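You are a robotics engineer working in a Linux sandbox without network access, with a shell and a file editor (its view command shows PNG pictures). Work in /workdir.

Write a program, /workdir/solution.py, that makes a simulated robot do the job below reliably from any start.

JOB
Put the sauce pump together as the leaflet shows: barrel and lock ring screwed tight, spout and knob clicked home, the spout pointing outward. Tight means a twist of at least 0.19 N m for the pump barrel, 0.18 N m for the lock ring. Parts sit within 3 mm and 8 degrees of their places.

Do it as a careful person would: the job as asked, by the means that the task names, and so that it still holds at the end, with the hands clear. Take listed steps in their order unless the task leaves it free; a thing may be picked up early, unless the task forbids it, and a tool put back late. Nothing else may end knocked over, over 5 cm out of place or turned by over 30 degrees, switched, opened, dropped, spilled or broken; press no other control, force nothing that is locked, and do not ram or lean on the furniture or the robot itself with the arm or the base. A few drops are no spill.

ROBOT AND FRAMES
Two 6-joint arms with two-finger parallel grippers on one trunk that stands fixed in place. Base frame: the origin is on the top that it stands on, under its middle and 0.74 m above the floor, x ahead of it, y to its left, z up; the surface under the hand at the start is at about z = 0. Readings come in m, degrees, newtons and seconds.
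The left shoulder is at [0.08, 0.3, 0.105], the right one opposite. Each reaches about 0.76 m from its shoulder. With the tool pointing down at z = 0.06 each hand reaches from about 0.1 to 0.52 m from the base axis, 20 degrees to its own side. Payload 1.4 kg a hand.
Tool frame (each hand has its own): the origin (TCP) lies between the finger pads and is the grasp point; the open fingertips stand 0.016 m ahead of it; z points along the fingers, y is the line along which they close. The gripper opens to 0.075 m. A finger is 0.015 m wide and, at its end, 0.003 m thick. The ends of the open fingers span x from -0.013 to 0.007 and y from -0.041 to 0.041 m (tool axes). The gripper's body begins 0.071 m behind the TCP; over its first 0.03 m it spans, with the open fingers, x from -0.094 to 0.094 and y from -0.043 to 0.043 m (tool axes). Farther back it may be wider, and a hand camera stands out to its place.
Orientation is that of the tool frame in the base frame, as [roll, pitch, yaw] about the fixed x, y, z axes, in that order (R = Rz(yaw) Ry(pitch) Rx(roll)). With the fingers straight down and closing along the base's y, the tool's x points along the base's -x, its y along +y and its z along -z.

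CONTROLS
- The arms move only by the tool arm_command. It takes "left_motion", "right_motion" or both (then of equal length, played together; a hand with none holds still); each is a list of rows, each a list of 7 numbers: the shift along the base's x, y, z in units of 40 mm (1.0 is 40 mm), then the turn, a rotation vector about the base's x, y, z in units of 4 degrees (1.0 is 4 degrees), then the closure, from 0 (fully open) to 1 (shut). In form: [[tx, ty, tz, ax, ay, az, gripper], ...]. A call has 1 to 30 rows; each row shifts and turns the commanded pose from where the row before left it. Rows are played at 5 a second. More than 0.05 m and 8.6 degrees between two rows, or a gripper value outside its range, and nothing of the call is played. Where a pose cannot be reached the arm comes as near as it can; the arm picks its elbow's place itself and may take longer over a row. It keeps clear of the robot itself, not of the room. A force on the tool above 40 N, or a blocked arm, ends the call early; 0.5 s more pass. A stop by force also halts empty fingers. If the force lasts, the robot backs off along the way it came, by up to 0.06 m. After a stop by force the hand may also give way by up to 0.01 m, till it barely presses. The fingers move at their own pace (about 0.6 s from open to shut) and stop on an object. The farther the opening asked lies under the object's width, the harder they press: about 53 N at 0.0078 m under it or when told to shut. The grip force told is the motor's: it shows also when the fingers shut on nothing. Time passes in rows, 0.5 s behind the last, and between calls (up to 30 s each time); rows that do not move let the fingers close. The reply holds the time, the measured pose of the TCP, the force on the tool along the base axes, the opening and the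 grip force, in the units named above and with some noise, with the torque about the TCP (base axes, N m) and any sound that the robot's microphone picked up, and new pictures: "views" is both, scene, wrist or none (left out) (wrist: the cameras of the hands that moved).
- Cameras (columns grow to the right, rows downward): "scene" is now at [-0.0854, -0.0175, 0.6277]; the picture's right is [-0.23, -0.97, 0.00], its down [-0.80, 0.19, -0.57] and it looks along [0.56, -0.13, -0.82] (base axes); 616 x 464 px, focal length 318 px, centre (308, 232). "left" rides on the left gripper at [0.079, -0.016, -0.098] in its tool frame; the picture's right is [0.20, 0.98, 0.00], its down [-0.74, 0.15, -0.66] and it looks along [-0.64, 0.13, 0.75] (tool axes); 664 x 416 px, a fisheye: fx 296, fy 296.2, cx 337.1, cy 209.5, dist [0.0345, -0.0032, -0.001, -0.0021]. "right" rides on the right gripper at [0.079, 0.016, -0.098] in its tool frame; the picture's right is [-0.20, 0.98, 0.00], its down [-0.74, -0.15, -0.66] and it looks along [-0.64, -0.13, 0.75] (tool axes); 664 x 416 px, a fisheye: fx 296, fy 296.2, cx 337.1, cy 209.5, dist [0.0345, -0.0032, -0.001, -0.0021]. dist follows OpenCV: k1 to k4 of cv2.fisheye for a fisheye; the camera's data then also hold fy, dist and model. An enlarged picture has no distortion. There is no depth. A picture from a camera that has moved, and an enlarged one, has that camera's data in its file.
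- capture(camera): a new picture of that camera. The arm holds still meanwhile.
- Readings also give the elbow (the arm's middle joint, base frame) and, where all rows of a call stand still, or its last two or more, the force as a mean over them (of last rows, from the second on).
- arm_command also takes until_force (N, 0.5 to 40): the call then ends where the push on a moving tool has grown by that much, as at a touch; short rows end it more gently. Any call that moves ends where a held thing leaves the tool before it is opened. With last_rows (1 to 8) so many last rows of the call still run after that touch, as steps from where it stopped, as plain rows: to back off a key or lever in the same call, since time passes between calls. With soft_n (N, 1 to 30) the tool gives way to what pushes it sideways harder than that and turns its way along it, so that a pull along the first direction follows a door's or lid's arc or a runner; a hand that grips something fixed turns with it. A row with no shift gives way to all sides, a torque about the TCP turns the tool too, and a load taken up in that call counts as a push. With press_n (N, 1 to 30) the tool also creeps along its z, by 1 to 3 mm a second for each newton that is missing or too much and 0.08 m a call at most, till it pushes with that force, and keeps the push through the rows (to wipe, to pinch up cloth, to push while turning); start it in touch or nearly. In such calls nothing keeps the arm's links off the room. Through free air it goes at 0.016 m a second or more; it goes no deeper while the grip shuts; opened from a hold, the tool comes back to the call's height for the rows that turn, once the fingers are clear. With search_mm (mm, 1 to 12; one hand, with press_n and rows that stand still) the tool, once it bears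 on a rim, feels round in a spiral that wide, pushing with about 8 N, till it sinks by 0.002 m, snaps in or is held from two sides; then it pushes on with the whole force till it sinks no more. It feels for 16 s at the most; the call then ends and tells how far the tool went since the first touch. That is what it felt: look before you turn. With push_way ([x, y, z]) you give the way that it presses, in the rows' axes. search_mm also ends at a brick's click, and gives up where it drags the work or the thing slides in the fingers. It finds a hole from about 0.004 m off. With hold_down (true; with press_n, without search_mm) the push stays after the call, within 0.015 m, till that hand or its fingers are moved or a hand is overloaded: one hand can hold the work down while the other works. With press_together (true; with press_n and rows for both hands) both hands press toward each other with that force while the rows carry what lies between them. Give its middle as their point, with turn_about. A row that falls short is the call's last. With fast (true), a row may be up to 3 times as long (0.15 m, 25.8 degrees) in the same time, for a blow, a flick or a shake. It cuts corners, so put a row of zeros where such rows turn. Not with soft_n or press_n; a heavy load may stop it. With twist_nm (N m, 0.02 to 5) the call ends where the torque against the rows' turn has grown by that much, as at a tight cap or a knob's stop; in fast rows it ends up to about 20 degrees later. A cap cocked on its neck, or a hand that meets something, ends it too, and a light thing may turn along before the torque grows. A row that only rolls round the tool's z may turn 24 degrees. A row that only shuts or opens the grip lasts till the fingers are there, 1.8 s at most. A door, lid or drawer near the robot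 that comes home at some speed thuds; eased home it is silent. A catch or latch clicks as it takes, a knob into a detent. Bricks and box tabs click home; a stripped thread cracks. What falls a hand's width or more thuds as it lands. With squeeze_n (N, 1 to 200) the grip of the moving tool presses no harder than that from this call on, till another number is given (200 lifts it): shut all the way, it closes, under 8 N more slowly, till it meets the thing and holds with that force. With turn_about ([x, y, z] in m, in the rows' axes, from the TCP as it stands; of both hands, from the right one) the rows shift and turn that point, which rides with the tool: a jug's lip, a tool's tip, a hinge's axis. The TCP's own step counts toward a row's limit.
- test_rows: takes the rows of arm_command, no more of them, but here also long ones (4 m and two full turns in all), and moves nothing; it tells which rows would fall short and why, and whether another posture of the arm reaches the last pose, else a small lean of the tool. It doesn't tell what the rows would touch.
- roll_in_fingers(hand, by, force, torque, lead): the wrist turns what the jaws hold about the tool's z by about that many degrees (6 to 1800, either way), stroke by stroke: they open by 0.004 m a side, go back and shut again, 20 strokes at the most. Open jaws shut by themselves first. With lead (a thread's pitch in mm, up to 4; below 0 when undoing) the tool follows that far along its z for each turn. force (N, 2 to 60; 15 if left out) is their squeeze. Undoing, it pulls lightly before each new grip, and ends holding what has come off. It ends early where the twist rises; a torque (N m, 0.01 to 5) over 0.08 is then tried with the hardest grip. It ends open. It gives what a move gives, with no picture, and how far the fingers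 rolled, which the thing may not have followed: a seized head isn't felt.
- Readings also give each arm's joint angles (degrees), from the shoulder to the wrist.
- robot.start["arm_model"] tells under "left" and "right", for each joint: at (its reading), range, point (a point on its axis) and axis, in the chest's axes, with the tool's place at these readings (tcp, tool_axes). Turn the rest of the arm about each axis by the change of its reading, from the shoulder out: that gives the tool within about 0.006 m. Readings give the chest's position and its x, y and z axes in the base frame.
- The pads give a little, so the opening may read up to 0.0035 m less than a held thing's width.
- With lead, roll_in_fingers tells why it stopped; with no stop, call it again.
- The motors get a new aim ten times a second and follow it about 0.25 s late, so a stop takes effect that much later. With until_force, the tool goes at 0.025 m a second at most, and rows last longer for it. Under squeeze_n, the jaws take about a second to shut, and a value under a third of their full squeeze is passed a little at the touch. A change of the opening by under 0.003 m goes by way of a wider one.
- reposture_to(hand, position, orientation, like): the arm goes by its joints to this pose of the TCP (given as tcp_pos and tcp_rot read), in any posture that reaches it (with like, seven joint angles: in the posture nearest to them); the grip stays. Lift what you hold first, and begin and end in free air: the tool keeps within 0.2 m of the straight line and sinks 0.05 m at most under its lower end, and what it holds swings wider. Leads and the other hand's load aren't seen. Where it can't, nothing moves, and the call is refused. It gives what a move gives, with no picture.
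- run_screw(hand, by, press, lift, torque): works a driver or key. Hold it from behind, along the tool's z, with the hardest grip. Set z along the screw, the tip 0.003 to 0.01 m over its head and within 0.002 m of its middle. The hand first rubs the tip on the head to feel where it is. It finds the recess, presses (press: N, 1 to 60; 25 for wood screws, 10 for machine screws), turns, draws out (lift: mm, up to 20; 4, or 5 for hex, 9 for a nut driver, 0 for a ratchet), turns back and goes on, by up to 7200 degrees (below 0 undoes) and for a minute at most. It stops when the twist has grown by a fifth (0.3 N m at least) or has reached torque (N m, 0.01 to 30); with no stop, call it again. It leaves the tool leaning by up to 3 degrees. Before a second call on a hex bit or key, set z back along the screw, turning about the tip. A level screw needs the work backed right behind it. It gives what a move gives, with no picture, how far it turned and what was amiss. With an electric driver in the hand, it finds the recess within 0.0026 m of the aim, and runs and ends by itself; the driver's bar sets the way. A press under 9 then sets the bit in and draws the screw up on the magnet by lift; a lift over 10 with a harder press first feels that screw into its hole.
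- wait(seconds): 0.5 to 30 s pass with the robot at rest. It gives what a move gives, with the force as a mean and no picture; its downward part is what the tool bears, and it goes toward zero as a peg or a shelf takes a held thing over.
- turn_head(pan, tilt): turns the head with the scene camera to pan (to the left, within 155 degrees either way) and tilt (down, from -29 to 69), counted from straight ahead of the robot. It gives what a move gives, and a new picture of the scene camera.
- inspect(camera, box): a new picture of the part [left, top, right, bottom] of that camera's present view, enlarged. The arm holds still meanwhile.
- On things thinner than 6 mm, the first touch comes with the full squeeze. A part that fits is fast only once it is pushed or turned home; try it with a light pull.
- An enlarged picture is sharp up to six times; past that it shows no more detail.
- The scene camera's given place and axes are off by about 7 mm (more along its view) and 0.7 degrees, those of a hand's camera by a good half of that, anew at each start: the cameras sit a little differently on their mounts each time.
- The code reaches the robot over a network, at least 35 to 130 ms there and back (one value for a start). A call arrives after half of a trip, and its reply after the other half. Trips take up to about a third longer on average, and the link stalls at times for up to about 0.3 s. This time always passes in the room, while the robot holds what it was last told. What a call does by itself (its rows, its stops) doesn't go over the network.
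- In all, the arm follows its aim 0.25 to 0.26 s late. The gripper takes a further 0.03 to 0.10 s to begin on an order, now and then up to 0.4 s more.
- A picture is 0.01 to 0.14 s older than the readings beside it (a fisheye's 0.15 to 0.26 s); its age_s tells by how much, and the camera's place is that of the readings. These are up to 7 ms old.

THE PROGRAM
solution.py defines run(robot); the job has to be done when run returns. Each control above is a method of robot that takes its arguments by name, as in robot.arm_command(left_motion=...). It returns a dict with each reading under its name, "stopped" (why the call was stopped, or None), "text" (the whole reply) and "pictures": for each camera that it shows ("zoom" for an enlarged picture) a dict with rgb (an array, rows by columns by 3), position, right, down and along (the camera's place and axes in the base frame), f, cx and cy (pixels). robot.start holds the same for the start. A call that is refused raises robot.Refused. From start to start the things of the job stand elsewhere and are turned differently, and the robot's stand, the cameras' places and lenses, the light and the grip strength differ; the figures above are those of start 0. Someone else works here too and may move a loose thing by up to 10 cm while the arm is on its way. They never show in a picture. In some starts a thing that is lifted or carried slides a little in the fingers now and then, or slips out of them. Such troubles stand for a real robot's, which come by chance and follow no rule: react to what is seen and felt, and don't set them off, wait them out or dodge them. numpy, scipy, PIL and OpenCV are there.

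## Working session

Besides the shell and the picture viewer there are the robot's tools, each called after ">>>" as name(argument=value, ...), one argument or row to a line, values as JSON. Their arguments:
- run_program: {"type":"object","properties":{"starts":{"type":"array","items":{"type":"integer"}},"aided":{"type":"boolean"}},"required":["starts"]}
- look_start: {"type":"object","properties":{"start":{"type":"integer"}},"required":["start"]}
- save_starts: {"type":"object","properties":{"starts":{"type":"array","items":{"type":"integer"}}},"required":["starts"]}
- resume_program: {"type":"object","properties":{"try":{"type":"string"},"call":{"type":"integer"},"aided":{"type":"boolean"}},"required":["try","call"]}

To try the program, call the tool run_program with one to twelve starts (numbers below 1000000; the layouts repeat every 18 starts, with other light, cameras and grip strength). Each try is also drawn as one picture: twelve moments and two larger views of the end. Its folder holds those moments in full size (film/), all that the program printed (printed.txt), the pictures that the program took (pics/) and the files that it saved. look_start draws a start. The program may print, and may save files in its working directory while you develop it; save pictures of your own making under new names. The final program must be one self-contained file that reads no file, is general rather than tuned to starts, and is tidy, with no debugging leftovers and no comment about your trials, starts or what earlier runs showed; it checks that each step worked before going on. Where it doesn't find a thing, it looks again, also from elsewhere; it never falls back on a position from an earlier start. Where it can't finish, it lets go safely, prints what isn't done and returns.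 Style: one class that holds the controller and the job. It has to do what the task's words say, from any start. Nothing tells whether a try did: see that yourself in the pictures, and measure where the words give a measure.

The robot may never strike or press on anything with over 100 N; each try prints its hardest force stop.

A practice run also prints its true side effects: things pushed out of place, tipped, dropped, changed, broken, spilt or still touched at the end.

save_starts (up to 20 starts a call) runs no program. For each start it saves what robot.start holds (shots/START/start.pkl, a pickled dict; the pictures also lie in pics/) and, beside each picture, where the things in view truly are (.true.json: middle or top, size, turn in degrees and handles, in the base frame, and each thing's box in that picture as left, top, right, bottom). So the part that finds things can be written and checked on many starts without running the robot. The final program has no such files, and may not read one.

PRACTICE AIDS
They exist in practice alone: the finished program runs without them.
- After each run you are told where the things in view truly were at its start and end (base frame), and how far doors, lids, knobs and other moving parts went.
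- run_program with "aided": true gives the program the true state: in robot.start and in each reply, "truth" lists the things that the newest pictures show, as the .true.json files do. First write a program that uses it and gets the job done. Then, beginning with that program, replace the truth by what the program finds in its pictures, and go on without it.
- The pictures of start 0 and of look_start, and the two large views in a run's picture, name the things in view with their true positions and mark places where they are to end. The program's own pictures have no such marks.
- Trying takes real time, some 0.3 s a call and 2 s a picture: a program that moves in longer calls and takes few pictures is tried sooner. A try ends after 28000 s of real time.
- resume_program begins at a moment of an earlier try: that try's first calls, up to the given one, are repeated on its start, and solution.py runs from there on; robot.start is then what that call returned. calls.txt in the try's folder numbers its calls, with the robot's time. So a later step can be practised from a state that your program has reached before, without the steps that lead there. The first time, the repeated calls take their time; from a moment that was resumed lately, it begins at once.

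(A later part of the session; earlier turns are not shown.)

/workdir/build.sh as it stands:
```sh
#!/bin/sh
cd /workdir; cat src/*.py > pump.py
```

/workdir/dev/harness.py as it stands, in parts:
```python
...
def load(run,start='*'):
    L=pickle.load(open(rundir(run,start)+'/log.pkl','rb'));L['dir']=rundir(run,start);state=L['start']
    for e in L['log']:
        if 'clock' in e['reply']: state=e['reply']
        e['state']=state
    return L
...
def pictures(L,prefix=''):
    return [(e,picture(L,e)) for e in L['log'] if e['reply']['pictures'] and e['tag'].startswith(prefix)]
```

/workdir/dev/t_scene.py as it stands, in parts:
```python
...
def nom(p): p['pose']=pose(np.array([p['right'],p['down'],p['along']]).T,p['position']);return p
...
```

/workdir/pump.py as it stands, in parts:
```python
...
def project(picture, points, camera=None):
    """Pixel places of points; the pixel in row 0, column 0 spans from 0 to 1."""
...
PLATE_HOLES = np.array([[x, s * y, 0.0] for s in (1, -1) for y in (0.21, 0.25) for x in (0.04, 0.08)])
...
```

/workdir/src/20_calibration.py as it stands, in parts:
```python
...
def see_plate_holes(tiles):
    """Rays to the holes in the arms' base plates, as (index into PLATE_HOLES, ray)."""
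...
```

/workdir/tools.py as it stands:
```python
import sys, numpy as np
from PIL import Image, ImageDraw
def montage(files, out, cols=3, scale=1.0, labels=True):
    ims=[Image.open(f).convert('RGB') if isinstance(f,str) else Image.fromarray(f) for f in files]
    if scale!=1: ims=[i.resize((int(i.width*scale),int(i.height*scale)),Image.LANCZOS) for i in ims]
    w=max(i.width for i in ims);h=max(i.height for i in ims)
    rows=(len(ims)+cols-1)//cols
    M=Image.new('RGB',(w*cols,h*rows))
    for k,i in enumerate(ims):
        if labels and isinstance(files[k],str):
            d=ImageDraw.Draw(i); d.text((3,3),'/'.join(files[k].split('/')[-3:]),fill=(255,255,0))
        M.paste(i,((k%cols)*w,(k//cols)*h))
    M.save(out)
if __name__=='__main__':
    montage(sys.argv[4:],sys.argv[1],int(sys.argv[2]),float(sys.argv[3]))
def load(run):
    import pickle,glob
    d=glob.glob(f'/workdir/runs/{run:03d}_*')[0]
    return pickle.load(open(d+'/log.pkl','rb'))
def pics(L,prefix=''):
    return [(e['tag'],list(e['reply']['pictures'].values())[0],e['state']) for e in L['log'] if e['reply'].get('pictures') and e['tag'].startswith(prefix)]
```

View /workdir/tmp/a.png

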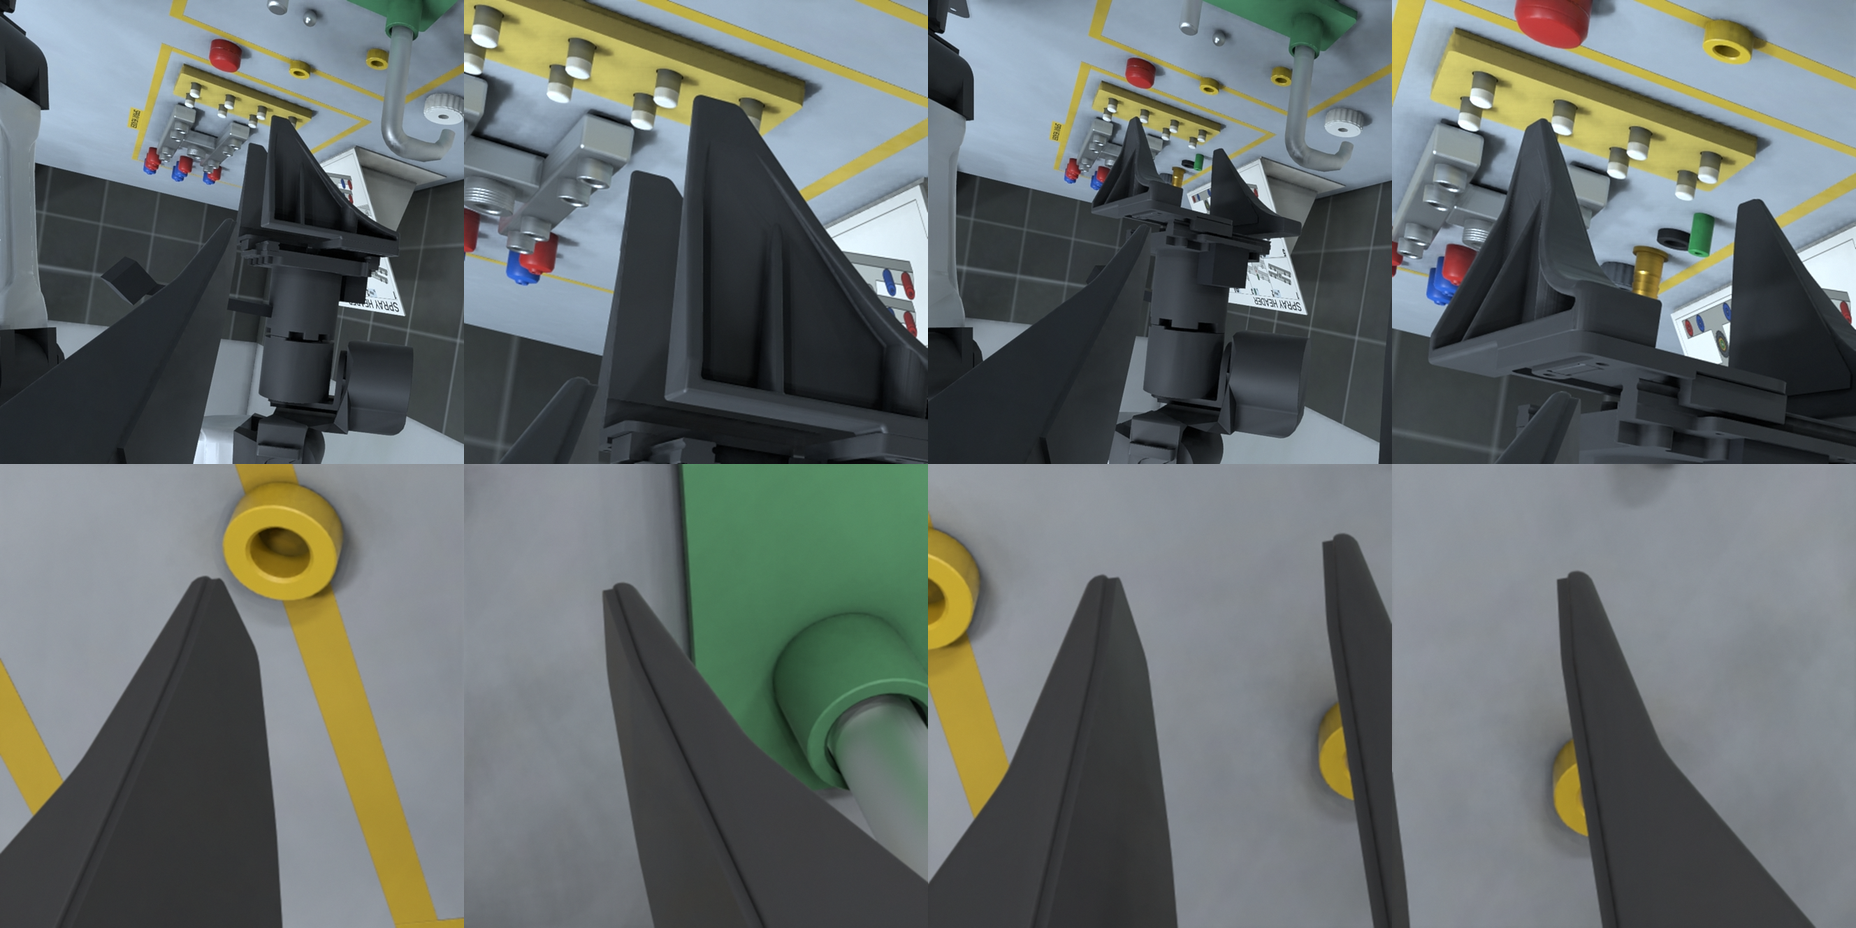

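```bash
cd /workdir && ls && ls runs/007_start1 && ls runs/007_start1/pics | head -80 && head -20 runs/007_start1/calls.txt | cut -c1-200
```

```text
build.sh
dev
pics
pump.py
runs
shots
solution.py
src
start0
tmp
tools.py
calls.txt
film
film.png
log.pkl
pics
printed.txt
solution.py
000_left.json
000_left.png
000_right.json
000_right.png
000_scene.json
000_scene.png
007_scene.json
007_scene.png
008_zoom.json
008_zoom.png
009_zoom.json
009_zoom.png
010_zoom.json
010_zoom.png
011_zoom.json
011_zoom.png
012_zoom.json
012_zoom.png
013_zoom.json
013_zoom.png
014_zoom.json
014_zoom.png
015_zoom.json
015_zoom.png
016_zoom.json
016_zoom.png
017_zoom.json
017_zoom.png
018_zoom.json
018_zoom.png
019_zoom.json
019_zoom.png
020_zoom.json
020_zoom.png
021_zoom.json
021_zoom.png
022_zoom.json
022_zoom.png
023_zoom.json
023_zoom.png
024_zoom.json
024_zoom.png
025_zoom.json
025_zoom.png
026_zoom.json
026_zoom.png
027_zoom.json
027_zoom.png
028_zoom.json
028_zoom.png
029_zoom.json
029_zoom.png
030_zoom.json
030_zoom.png
031_zoom.json
031_zoom.png
032_zoom.json
032_zoom.png
033_zoom.json
033_zoom.png
034_zoom.json
034_zoom.png
039_right.json
039_right.png
043_right.json
043_right.png
046_right.json
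046_right.png
050_right.json
050_right.png
054_right.json
054_right.png
057_right.json
057_right.png
061_right.json
061_right.png
065_right.json
065_right.png
068_right.json
068_right.png
1 1.2 s arm_command
2 5.2 s arm_command
3 6.3 s arm_command
4 10.3 s arm_command
5 11.6 s turn_head
6 11.6 s inspect
7 11.7 s inspect
8 11.8 s inspect
9 11.9 s inspect
10 12.0 s inspect
11 12.0 s inspect
12 12.1 s inspect
13 12.2 s inspect
14 12.3 s inspect
15 12.3 s inspect
16 12.4 s inspect
17 12.5 s inspect
18 12.6 s inspect
19 12.7 s inspect
20 12.7 s inspect
```

```bash
cd /workdir && cat dev/harness.py && cat src/10_geometry.py && cat src/20_calibration.py && cat dev/t_scene.py
```

```text
"""dev only: logs calls (without pixels) so that runs can be studied offline"""
import pickle, json, glob, numpy as np
class Logged:
    def __init__(s,robot,first=0):
        s._r=robot;s.start=robot.start;s.Refused=robot.Refused;s.log=[];s.n=first;s.tag='';s.extra={}
    def __getattr__(s,name):
        f=getattr(s._r,name)
        def g(**k):
            s.n+=1
            r=f(**k)
            e={a:b for a,b in r.items() if a!='pictures'}
            e['pictures']={c:{a:b for a,b in p.items() if a!='rgb'} for c,p in r.get('pictures',{}).items()}
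            s.log.append(dict(n=s.n,name=name,args=k,tag=s.tag,reply=e))
            return r
        return g
    def save(s):
        pickle.dump(dict(log=s.log,extra=s.extra,start={a:b for a,b in s.start.items() if a!='pictures'}),open('log.pkl','wb'))
def rundir(run,start='*'): return glob.glob(f'/workdir/runs/{run:03d}_start{start}')[0]
def load(run,start='*'):
    L=pickle.load(open(rundir(run,start)+'/log.pkl','rb'));L['dir']=rundir(run,start);state=L['start']
    for e in L['log']:
        if 'clock' in e['reply']: state=e['reply']
        e['state']=state
    return L
def picture(L,e):
    from PIL import Image
    (c,p),=e['reply']['pictures'].items();p=dict(p)
    p['rgb']=np.array(Image.open(f"{L['dir']}/pics/{e['n']:03d}_{c}.png").convert('RGB')).astype(np.float32)
    return p
def pictures(L,prefix=''):
    return [(e,picture(L,e)) for e in L['log'] if e['reply']['pictures'] and e['tag'].startswith(prefix)]
"""Puts the sauce pump together.

The program first calibrates the scene camera and both arms on the tape frame of the bench. It
finds the parts by fitting their known shapes to the edges in enlarged pictures, and it measures
every part again in the hand before it fits it. Lengths are in m, angles in radians unless named.
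"""
from collections import namedtuple
from itertools import product

import cv2
import numpy as np
from scipy.optimize import least_squares
from scipy.spatial.transform import Rotation

MM = 0.001
DEG = np.pi / 180
UP = np.array([0.0, 0.0, 1.0])


# ---------------------------------------------------------------- poses

def rot_x(a):
    return np.array([[1, 0, 0], [0, np.cos(a), -np.sin(a)], [0, np.sin(a), np.cos(a)]])


def rot_y(a):
    return np.array([[np.cos(a), 0, np.sin(a)], [0, 1, 0], [-np.sin(a), 0, np.cos(a)]])


def rot_z(a):
    return np.array([[np.cos(a), -np.sin(a), 0], [np.sin(a), np.cos(a), 0], [0, 0, 1]])


def rotation(vector):
    return Rotation.from_rotvec(vector).as_matrix()


def rotation_vector(R):
    return Rotation.from_matrix(R).as_rotvec()


def pose(R=np.eye(3), p=(0, 0, 0)):
    T = np.eye(4)
    T[:3, :3], T[:3, 3] = R, p
    return T


def inverse(T):
    return pose(T[:3, :3].T, -T[:3, :3].T @ T[:3, 3])


def apply(T, points):
    return np.asarray(points) @ T[:3, :3].T + T[:3, 3]


def nudge(x):
    """The pose of a shift x[:3] and a rotation vector x[3:]."""
    return pose(rotation(x[3:6]), x[:3])


def shifted(T, shift):
    return pose(T[:3, :3], T[:3, 3] + shift)


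def standing(x, y, z=0.0, yaw=0.0):
    return pose(rot_z(yaw), (x, y, z))


def heading(T):
    return np.arctan2(T[1, 0], T[0, 0])


def lean(T):
    return np.arccos(np.clip(T[2, 2], -1, 1))


def wrapped(angle):
    return (angle + np.pi) % (2 * np.pi) - np.pi


def norm(v):
    return np.linalg.norm(v, axis=-1)


def unit(v):
    return v / (norm(v)[..., None] + 1e-12)


def tool_axes(yaw, tilt=0.0):
    """Fingers down, the camera looking toward yaw, the fingers leaning that way by tilt."""
    return rot_z(yaw) @ rot_y(-tilt) @ np.diag([-1.0, 1.0, -1.0])


# ---------------------------------------------------------------- arms

SIDE = {"left": 1, "right": -1}
UPPER_ARM, FOREARM, WRIST_LINK = 0.264, np.array([-0.06, 0.0, 0.245]), 0.074
WRIST = np.array([-0.044, 0.0, -0.1663])
JOINT_LOW = np.array([-140, -85, 22, -88, -88, -118]) * DEG
JOINT_HIGH = np.array([140, 115, 165, 88, 88, 118]) * DEG
FULL_OPENING = 0.075


def shoulder(hand):
    return np.array([0.06, 0.3 * SIDE[hand], 0.105])


def link_frames(hand, q):
    """The frames of the six joints and of the tool."""
    steps = ((rot_z(q[0]), shoulder(hand)), (rot_y(q[1]), (0.02, 0, 0)), (rot_y(q[2]), (0, 0, UPPER_ARM)),
             (rot_y(q[3]), FOREARM), (rot_x(q[4]), (0, 0, WRIST_LINK)), (rot_z(q[5]), (0, 0, 0)),
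             (np.eye(3), -WRIST))
    frames = [np.eye(4)]
    for R, p in steps:
        frames.append(frames[-1] @ pose(R, p))
    return frames[1:]


def joint_angles(hand, T):
    """The elbow-up joint angles for a tool pose; a pose out of range gives a stretched arm."""
    wrist = apply(T, WRIST) - shoulder(hand)
    swing = np.arctan2(wrist[1], wrist[0])
    R = rot_z(-swing) @ T[:3, :3]
    bend = -np.arcsin(np.clip(R[1, 2], -1, 1))
    pitch = np.arctan2(R[0, 2], R[2, 2]) % (2 * np.pi)
    roll = heading(rot_x(-bend) @ rot_y(-pitch) @ R)
    out = np.hypot(wrist[0], wrist[1]) - 0.02 - WRIST_LINK * np.sin(pitch)
    up = wrist[2] - WRIST_LINK * np.cos(pitch)
    fore = norm(FOREARM)
    fold = np.arccos(np.clip((out ** 2 + up ** 2 - UPPER_ARM ** 2 - fore ** 2) / (2 * UPPER_ARM * fore), -1, 1))
    lift = np.arctan2(out, up) - np.arctan2(fore * np.sin(fold), UPPER_ARM + fore * np.cos(fold))
    elbow = fold + np.arctan2(-FOREARM[0], FOREARM[2])
    return np.array([swing, lift, elbow, pitch - lift - elbow, bend, roll])


def gravity_load(hand, q):
    """Roughly the torque of the arm's own weight on each joint."""
    frames = link_frames(hand, q)
    at = [F[:3, 3] for F in frames]
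    masses = ((1, (at[1] + at[2]) / 2, 1.2), (2, (at[2] + at[3]) / 2, 1.0), (3, at[4], 0.45),
              (5, apply(frames[5], (0.01, 0, 0.07)), 1.0))
    load = np.zeros(6)
    for joint, axis in enumerate((2, 1, 1, 1, 0, 2)):
        arm = sum(mass * (centre - at[joint]) for link, centre, mass in masses if link >= joint)
        load[joint] = 9.8 * (arm[0] * frames[joint][1, axis] - arm[1] * frames[joint][0, axis])
    return load


def nominal_mount(hand):
    """The hand camera's pose in the tool frame, as drawn."""
    s = SIDE[hand]
    axes = np.array([[0.203 * s, 0.979, 0.0], [-0.737, 0.153 * s, -0.658], [-0.644, 0.133 * s, 0.753]]).T
    return pose(Rotation.from_matrix(axes).as_matrix(), (0.0787, -0.0163 * s, -0.0976))


# ---------------------------------------------------------------- pictures

def project(picture, points, camera=None):
    """Pixel places of points; the pixel in row 0, column 0 spans from 0 to 1."""
    camera = picture["pose"] if camera is None else camera
    c = (np.asarray(points) - camera[:3, 3]) @ camera[:3, :3]
    if "dist" in picture:
        off = np.hypot(c[..., 0], c[..., 1]) + 1e-12
        angle = np.arctan2(off, c[..., 2])
        scale = angle * np.polyval([*picture["dist"][::-1], 1], angle ** 2) / off
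    else:
        scale = 1 / np.maximum(c[..., 2], 1e-6)
    focal = (picture["f"], picture.get("fy", picture["f"]))
    return c[..., :2] * scale[..., None] * focal + (picture["cx"], picture["cy"])


def sight_lines(picture, pixels):
    """Unit rays through pixels, in the camera's frame."""
    xy = (np.asarray(pixels, float) - (picture["cx"], picture["cy"])) / (picture["f"], picture.get("fy", picture["f"]))
    if "dist" not in picture:
        return unit(np.concatenate([xy, np.ones_like(xy[..., :1])], -1))
    off = angle = norm(xy)[..., None] + 1e-12
    for _ in range(8):
        angle = off / np.polyval([*picture["dist"][::-1], 1], angle ** 2)
    return np.concatenate([xy / off * np.sin(angle), np.cos(angle)], -1)


def on_plane(picture, pixels, z=0.0):
    camera = picture["pose"]
    rays = sight_lines(picture, pixels) @ camera[:3, :3].T
    return camera[:3, 3] + rays * ((z - camera[2, 3]) / rays[..., 2:])


def sample(image, pixels):
    """A float image's values at pixel places of any shape; NaN outside it."""
    flat = np.clip(pixels.reshape(-1, 2) - 0.5, -10, 5000).astype(np.float32)
    block = np.vstack([flat, np.zeros((1000 - len(flat) % 1000, 2), np.float32)]).reshape(-1, 1000, 2)
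    values = cv2.remap(image, block, None, cv2.INTER_LINEAR, borderValue=(np.nan,) * 4)
    return values.reshape(-1, *image.shape[2:])[:len(flat)].reshape(pixels.shape[:-1] + image.shape[2:])


def blurred(image, sigma):
    return cv2.GaussianBlur(image, (0, 0), sigma)


def yellowness(rgb):
    return (np.minimum(rgb[..., 0], 1.25 * rgb[..., 1]) - rgb[..., 2]) / (rgb.mean(-1) + 15)


def off_line(camera, points, tangents, rays):
    """The angle by which each ray of the camera misses its line."""
    across = unit(np.cross(points - camera[:3, 3], tangents))
    return (across * (rays @ camera[:3, :3].T)).sum(-1)


def robust_fit(residuals, start, scale=0.4):
    return least_squares(residuals, start, loss="soft_l1", f_scale=scale, x_scale=1e-3, max_nfev=25, ftol=1e-5)


# ---------------------------------------------------------------- landmarks and calibration

TAPE_SIZE, TAPE_WIDTH = np.array([0.268, 0.568]), 0.012
PLATE_HOLES = np.array([[x, s * y, 0.0] for s in (1, -1) for y in (0.21, 0.25) for x in (0.04, 0.08)])


def tape_line(frame):
    """Points and tangents on the middle of the tape frame (x, y, yaw, depth, width)."""
    points, tangents = [], []
    for along, count in ((0, 20), (1, 40)):
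        for side in (-1, 1):
            p = np.zeros((count, 3))
            p[:, along] = np.linspace(-1, 1, count) * (frame[3 + along] / 2 - 0.015)
            p[:, 1 - along] = side * frame[4 - along] / 2
            points.append(p)
            tangents.append(np.tile(np.eye(3)[along], (count, 1)))
    place = standing(frame[0], frame[1], 0, frame[2])
    return apply(place, np.vstack(points)), np.vstack(tangents) @ place[:3, :3].T


def yellow_map(picture, sigma):
    return blurred(np.clip(yellowness(picture["rgb"]) - 0.15, 0, 0.5), sigma)


def guess_tape(picture):
    """The tape frame, to a centimetre, from a whole scene picture."""
    yellow = yellow_map(picture, 1.5)
    shifts = np.array(list(product(np.arange(0.2, 0.5, 0.008), np.arange(-0.3, 0.3, 0.008), [0.0])))
    best = []
    for yaw in np.arange(-12, 13, 2) * DEG:
        points = tape_line([0, 0, yaw, *TAPE_SIZE])[0][::2]
        score = np.nansum(sample(yellow, project(picture, shifts[:, None] + points)), 1)
        best.append((score.max(), *shifts[score.argmax(), :2], yaw))
    return np.array([*max(best)[1:], *TAPE_SIZE])


def see_tape(picture, camera, frame, reach):
    """Indices into tape_line where the tape is plainly seen, and the rays to its middle there."""
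    points, tangents = tape_line(frame)
    across, step = np.cross(tangents, UP), 0.4 * MM
    offsets = np.arange(-TAPE_WIDTH / 2 - reach, TAPE_WIDTH / 2 + reach, step)
    strips = sample(picture["rgb"], project(picture, points[:, None] + offsets[:, None] * across[:, None], camera))
    found, middles = [], []
    for i in np.nonzero(np.isfinite(strips).all((1, 2)))[0]:
        yellow, grey = yellowness(strips[i]), strips[i].mean(-1)
        low, high = np.percentile(yellow, (15, 85))
        level = (low + high) / 2
        flanks = np.nonzero(np.diff(yellow > level))[0]
        if high - low < 0.4 or grey.min() < 0.55 * np.median(grey) or len(flanks) != 2 or yellow[0] > level:
            continue
        edges = offsets[flanks] + step * (level - yellow[flanks]) / (yellow[flanks + 1] - yellow[flanks])
        if abs(edges[1] - edges[0] - TAPE_WIDTH) < 3 * MM:
            found.append(i)
            middles.append(points[i] + edges.mean() * across[i])
    return np.array(found, int), unit(apply(inverse(camera), np.reshape(middles, (-1, 3))))


def see_plate_holes(tiles):
    """Rays to the holes in the arms' base plates, as (index into PLATE_HOLES, ray)."""
    found = []
    for tile in tiles:
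        grey = tile["rgb"].mean(-1)
        bright = (grey > 1.45 * cv2.medianBlur(grey.astype(np.uint8), 31)).astype(np.uint8)
        _, _, stats, centres = cv2.connectedComponentsWithStats(bright)
        for (_, _, width, height, area), centre in zip(stats[1:], centres[1:] + 0.5):
            spot = on_plane(tile, centre)
            size = 0.0056 * tile["f"] / ((spot - tile["pose"][:3, 3]) @ tile["pose"][:3, 2])
            round_hole = 0.7 < min(width, height) / size and max(width, height) / size < 1.5 and area > 0.5 * size ** 2
            if round_hole and norm(PLATE_HOLES - spot).min() < 0.04:
                found.append((spot, sight_lines(tile, centre)))
    if not found:
        return []
    misses = np.array([spot for spot, _ in found])[:, None] - PLATE_HOLES
    shift = max(misses.reshape(-1, 3), key=lambda s: (norm(misses - s) < 0.008).any(0).sum() - norm(s))
    return [(hole, found[k][1]) for k, hole in zip(*np.nonzero(norm(misses - shift) < 0.008))]


def calibrate_scene(whole, tiles):
    """The true pose of the scene camera and the tape frame, or None if the landmarks are missing."""
    holes = see_plate_holes(tiles)
    if len({hole for hole, _ in holes}) < 5:
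        return None
    spots, hole_rays = PLATE_HOLES[[hole for hole, _ in holes]], np.array([ray for _, ray in holes])
    camera, frame = whole["pose"], guess_tape(whole)
    x, seen, rays = np.r_[np.zeros(6), frame], [], []

    def residuals(x, with_holes):
        trial = camera @ nudge(x)
        points, tangents = tape_line(x[6:])
        hole_misses = np.cross(unit(apply(inverse(trial), spots)), hole_rays).ravel()
        return np.r_[1200 * off_line(trial, points[seen], tangents[seen], rays), 2400 * with_holes * hole_misses,
                     x[:3] / 0.02, x[3:6] / 0.04, (x[9:] - TAPE_SIZE) / 0.002]

    for reach, with_holes in ((0.016, 0), (0.012, 1), (0.008, 1)):
        views = [see_tape(tile, camera @ nudge(x), x[6:], reach) for tile in tiles]
        seen, rays = (np.concatenate(column) for column in zip(*views))
        if len(seen) < 30:
            return None
        x = robust_fit(lambda x: residuals(x, with_holes), x).x
    return camera @ nudge(x), x[6:]
import sys;sys.path[:0]=['/workdir','/workdir/dev']
from pump import *; from harness import *
import time
np.set_printoptions(precision=3,suppress=True,linewidth=200)
def nom(p): p['pose']=pose(np.array([p['right'],p['down'],p['along']]).T,p['position']);return p
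if __name__=='__main__':
  out={}
  for s in range(1,13):
    L=load(7,s);whole=nom(pictures(L,'scene')[0][1]);tiles=[nom(p) for e,p in pictures(L,'tile')]
    t=time.time();H=see_plate_holes(tiles);r=calibrate_scene(whole,tiles)
    if r is None: print(s,'none',len(H));continue
    d=inverse(whole['pose'])@r[0];out[s]=r
    print(s,len(H),len({h for h,_ in H}),d[:3,3]*1e3,rotation_vector(d[:3,:3])/DEG,r[1]*1e3,round(time.time()-t,1))
  pickle.dump(out,open('/workdir/tmp/scene7.pkl','wb'))
```

```bash
cd /workdir && python3 - <<'E'
import sys;sys.path[:0]=['/workdir','/workdir/dev']
from harness import *
import os
for s in (1,2,3):
    L=load(7,s)
    fs=sorted(f for f in os.listdir(L['dir']+'/pics') if f.endswith('png'))
    es=[e for e in L['log'] if e['reply']['pictures']]
    print(len(fs),len(es))
    print([(e['n'],f) for e,f in zip(es,fs[3:])][:3],[(e['n'],f) for e,f in zip(es,fs[3:])][26:])
print(open(L['dir']+'/pics/007_scene.json').read())
E
```

```text
59 56
[(5, '007_scene.png'), (6, '008_zoom.png'), (7, '009_zoom.png')] [(31, '033_zoom.png'), (32, '034_zoom.png'), (36, '039_right.png'), (39, '043_right.png'), (42, '046_right.png'), (45, '050_right.png'), (48, '054_right.png'), (51, '057_right.png'), (54, '061_right.png'), (57, '065_right.png'), (60, '068_right.png'), (63, '072_right.png'), (66, '075_right.png'), (69, '079_right.png'), (72, '082_zoom.png'), (75, '086_zoom.png'), (82, '095_left.png'), (85, '099_left.png'), (88, '102_left.png'), (91, '105_left.png'), (94, '109_left.png'), (97, '112_left.png'), (100, '116_left.png'), (103, '120_left.png'), (106, '123_left.png'), (109, '127_left.png'), (112, '130_left.png'), (115, '134_left.png'), (118, '137_zoom.png'), (121, '140_zoom.png')]
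59 56
[(5, '007_scene.png'), (6, '008_zoom.png'), (7, '009_zoom.png')] [(31, '033_zoom.png'), (32, '034_zoom.png'), (36, '039_right.png'), (39, '043_right.png'), (42, '046_right.png'), (45, '050_right.png'), (48, '054_right.png'), (51, '057_right.png'), (54, '061_right.png'), (57, '065_right.png'), (60, '068_right.png'), (63, '072_right.png'), (66, '075_right.png'), (69, '079_right.png'), (72, '082_zoom.png'), (75, '085_zoom.png'), (82, '095_left.png'), (85, '099_left.png'), (88, '102_left.png'), (91, '106_left.png'), (94, '110_left.png'), (97, '113_left.png'), (100, '117_left.png'), (103, '121_left.png'), (106, '124_left.png'), (109, '128_left.png'), (112, '131_left.png'), (115, '135_left.png'), (118, '138_zoom.png'), (121, '141_zoom.png')]
60 57
[(5, '007_scene.png'), (6, '008_zoom.png'), (7, '009_zoom.png')] [(31, '033_zoom.png'), (32, '034_zoom.png'), (33, '035_zoom.png'), (37, '040_right.png'), (40, '044_right.png'), (43, '047_right.png'), (46, '051_right.png'), (49, '055_right.png'), (52, '058_right.png'), (55, '062_right.png'), (58, '066_right.png'), (61, '069_right.png'), (64, '073_right.png'), (67, '076_right.png'), (70, '080_right.png'), (73, '083_zoom.png'), (76, '086_zoom.png'), (83, '096_left.png'), (86, '100_left.png'), (89, '103_left.png'), (92, '106_left.png'), (95, '110_left.png'), (98, '113_left.png'), (101, '117_left.png'), (104, '121_left.png'), (107, '124_left.png'), (110, '128_left.png'), (113, '131_left.png'), (116, '135_left.png'), (119, '138_zoom.png'), (122, '141_zoom.png')]
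{"position": [-0.0893, 0.0001, 0.6215], "right": [0.0014, -1.0, 0.0], "down": [-0.8661, -0.0012, -0.4998], "along": [0.4998, 0.0007, -0.8661], "f": 308.7, "cx": 308.0, "cy": 232.0, "age_s": 0.038}
```

```bash
cd /workdir && python3 - <<'E'
import re
s=open('dev/harness.py').read()
s=s.replace("""        e['state']=state
    return L""","""        e['state']=state
    fs=sorted((f for f in glob.glob(L['dir']+'/pics/*.png') if not os.path.basename(f).startswith('000_')),key=lambda f:int(os.path.basename(f).split('_')[0]))
    es=[e for e in L['log'] if e['reply']['pictures']]
    if len(fs)!=len(es): print('picture count differs',len(fs),len(es))
    for e,f in zip(es[::-1],fs[::-1]): e['file']=f
    return L""")
s=s.replace("""Image.open(f"{L['dir']}/pics/{e['n']:03d}_{c}.png")""","Image.open(e['file'])").replace("import pickle,","import os, pickle,")
open('dev/harness.py','w').write(s)
E
./build.sh; python3 dev/t_scene.py
```

```text
1 8 8 [-1.924  2.473 -9.644] [-0.346 -0.04  -0.036] [349.838 159.86   -0.106 267.914 567.794] 0.6
2 8 6 [10.214  2.953  5.376] [-0.12  -0.459 -0.731] [349.874 -40.024  -0.016 267.925 567.882] 0.6
3 12 8 [1.84  0.295 4.14 ] [ 0.383 -0.032  0.391] [349.716  59.933   0.213 267.823 567.667] 0.5
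4 12 8 [-2.367 -2.796  4.064] [ 0.015  0.141 -0.548] [299.896   9.909  -0.187 267.941 567.767] 0.5
5 none 4
6 8 8 [-0.661  5.144 -0.859] [ 0.012  0.069 -0.258] [349.712 -39.982   0.088 267.786 567.736] 0.5
7 10 8 [ 1.514  0.033 -4.252] [0.026 0.232 0.112] [349.791 -90.03   -0.106 267.906 567.685] 0.6
8 none 4
9 12 8 [ 0.131 -6.452  4.072] [-0.126  0.264  0.142] [299.841 -89.989  -0.056 267.954 567.777] 0.5
10 8 8 [-1.217 -0.273  1.334] [-0.469 -0.22  -0.17 ] [299.825   9.961  -0.11  267.877 567.791] 0.6
11 none 4
12 8 8 [-2.343  7.828 -0.042] [-0.346  0.117  0.432] [349.858  60.033   0.079 268.035 567.815] 0.5
```

```bash
cd /workdir && rm -f tmp/a.png && python3 - <<'E'
import sys;sys.path[:0]=['/workdir','/workdir/dev']
from t_scene import *
from tools import montage
ims=[]
for s in (5,8,11,1):
    L=load(7,s);w=nom(pictures(L,'scene')[0][1]);im=w['rgb'].astype(np.uint8).copy()
    for u in project(w,PLATE_HOLES): cv2.circle(im,tuple(int(v) for v in u),3,(255,0,0),1)
    ims.append(im);print(w['f'])
montage(ims,'tmp/a.png',2,1.4)
E
cat solution.py
```

```text
241.2
253.0
280.9
271.0
import sys; sys.path.insert(0,'/workdir/dev')
from base import *
from harness import Logged
def run(robot):
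    robot=Logged(robot);b=Base(robot)
    park={h:fk(h,np.radians([SIDE[h]*85,-10,85,80,0,0])) for h in SIDE}
    for h in SIDE:
        T=b.T(h); b.go(h,pose(tool(0,20),T[:3,3]+[-0.03,0,0.09])); b.joints(h,park[h])
    robot.tag='scene';r=b.call('turn_head',pan=0,tilt=60);p=r['pictures']['scene']
    robot.tag='tile'
    w,hh=616*p['f']/1200,464*p['f']/1200
    for v in (-0.37,-0.05,0.27,0.52):
        for u in (-0.69,-0.23,0.23,0.69):
            if v>0.3 and abs(u)>0.5 or v<-0.3 and abs(u)>0.6 and 0: continue
            c=np.array([308+u*p['f'],232+v*p['f']])
            b.zoom('scene',[c[0]-w/2,c[1]-hh/2,c[0]+w/2,c[1]+hh/2])
    for t in r['truth']:
        if t['name'] in('jet strainer','strainer block') or 'leaflet' in t['name'] or 'divider' in t['name']: continue
        c=np.array(t['centre']);s=np.array(t['size']);a=max(s[:2])/2+0.02
        uv=proj(p,[c+[i*a,j*a,k*(s[2]/2+0.005)] for i in(-1,1) for j in(-1,1) for k in(-1,1)]);m=uv.mean(0)
        half=np.maximum(np.ptp(uv,axis=0)/2,[616/12,464/12]);robot.tag='S '+t['name']
        b.zoom('scene',np.clip([*(m-half),*(m+half)],0,[616,464,616,464]))
    for h in ('right','left'):
        s=SIDE[h]
        b.joints(h,pose(tool(0,20),[0.3,0.3*s,0.22]))
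        for r_,az,roll,tl,z in [(.2,10,0,15,.17),(.2,25,60,0,.165),(.3,25,70,15,.18),(.33,20,100,25,.22),(.2,50,-50,5,.17),(.32,50,0,15,.18),(.4,45,60,25,.19),(.33,70,-60,10,.17),(.36,65,-95,25,.2),(.27,65,0,30,.24),(.13,45,-20,10,.165),(.17,0,35,25,.2)]:
            az*=-s;roll*=-s
            T=pose(rz(np.radians(az))@ry(-np.radians(tl))@tool(roll),[0.06+r_*np.cos(np.radians(az)),0.3*s+r_*np.sin(np.radians(az)),z])
            if margin(h,T)<1: print('skip',r_,az,margin(h,T));continue
            b.joints(h,T);b.call('arm_command',**{h+'_motion':[[0]*7]})
            robot.tag='cal '+h;p=b.cap(h)
        for w in (0.075,0.03):
            b.grip(h,w);b.call('arm_command',**{h+'_motion':[[0]*6+[b.g[h]]]});T=b.T(h)
            robot.tag='tips '+h;uv=proj(p,[(T@[0,k*w/2,0.005,1])[:3] for k in(-1,1)]);m=uv.mean(0)
            b.zoom(h,[m[0]-110,m[1]-80,m[0]+110,m[1]+140])
        b.grip(h,0.075)
        b.joints(h,pose(tool(0,20),[0.3,0.3*s,0.22]));b.joints(h,park[h])
    robot.save()
```

View /workdir/tmp/a.png

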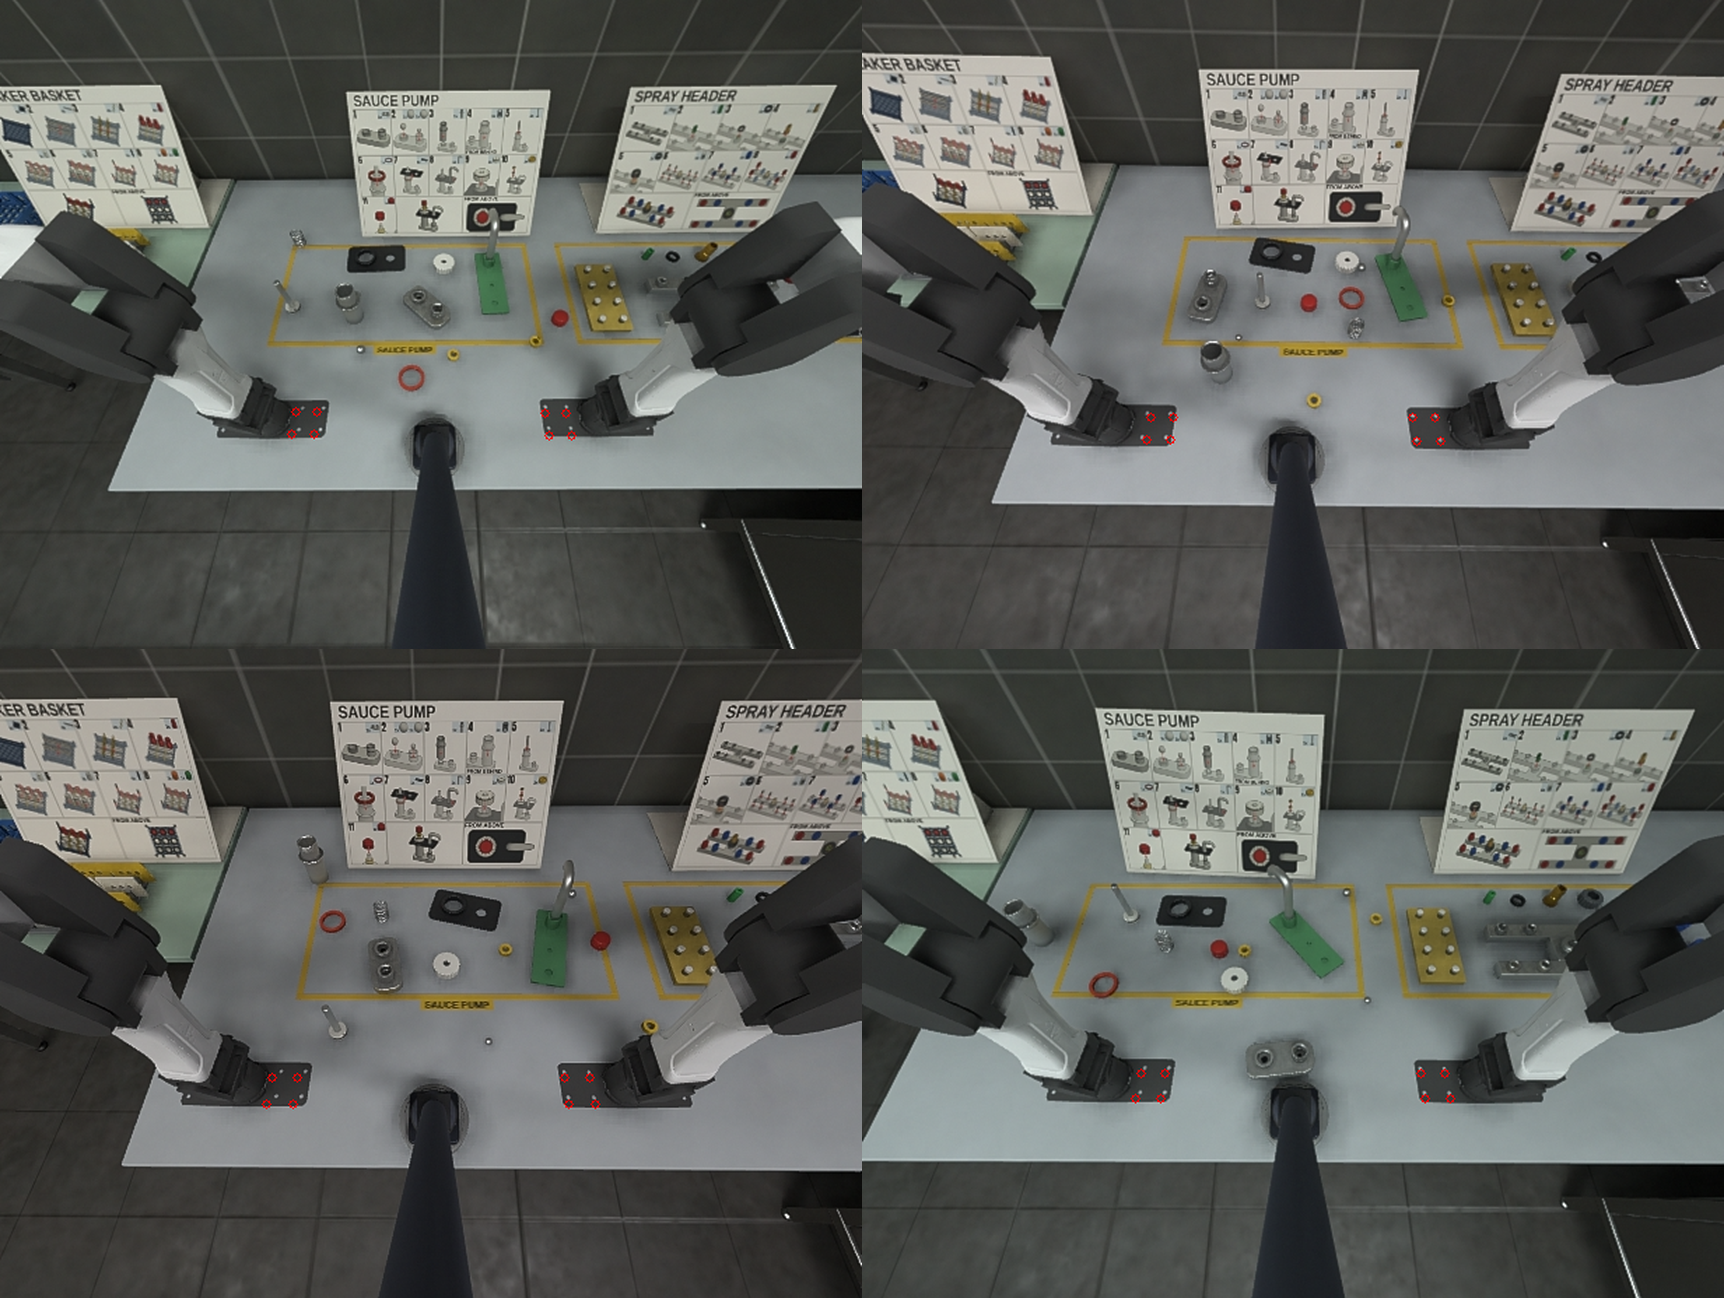

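```bash
cd /workdir && rm -f tmp/a.png && python3 - <<'E'
import sys;sys.path[:0]=['/workdir','/workdir/dev']
from t_scene import *
from tools import montage
ims=[]
for s in (5,8,11):
    L=load(7,s);T=[nom(p) for e,p in pictures(L,'tile')]
    print([h for h,_ in see_plate_holes(T)])
    for t in T[-2:]:
        im=t['rgb'].astype(np.uint8).copy()
        for u in project(t,PLATE_HOLES): cv2.circle(im,tuple(int(v) for v in u),3,(255,0,0),1)
        ims.append(im)
montage(ims,'tmp/a.png',2,0.9)
E
```

```text
[np.int64(7), np.int64(5), np.int64(6), np.int64(4)]
[np.int64(5), np.int64(7), np.int64(4), np.int64(6)]
[np.int64(5), np.int64(7), np.int64(4), np.int64(6)]
```

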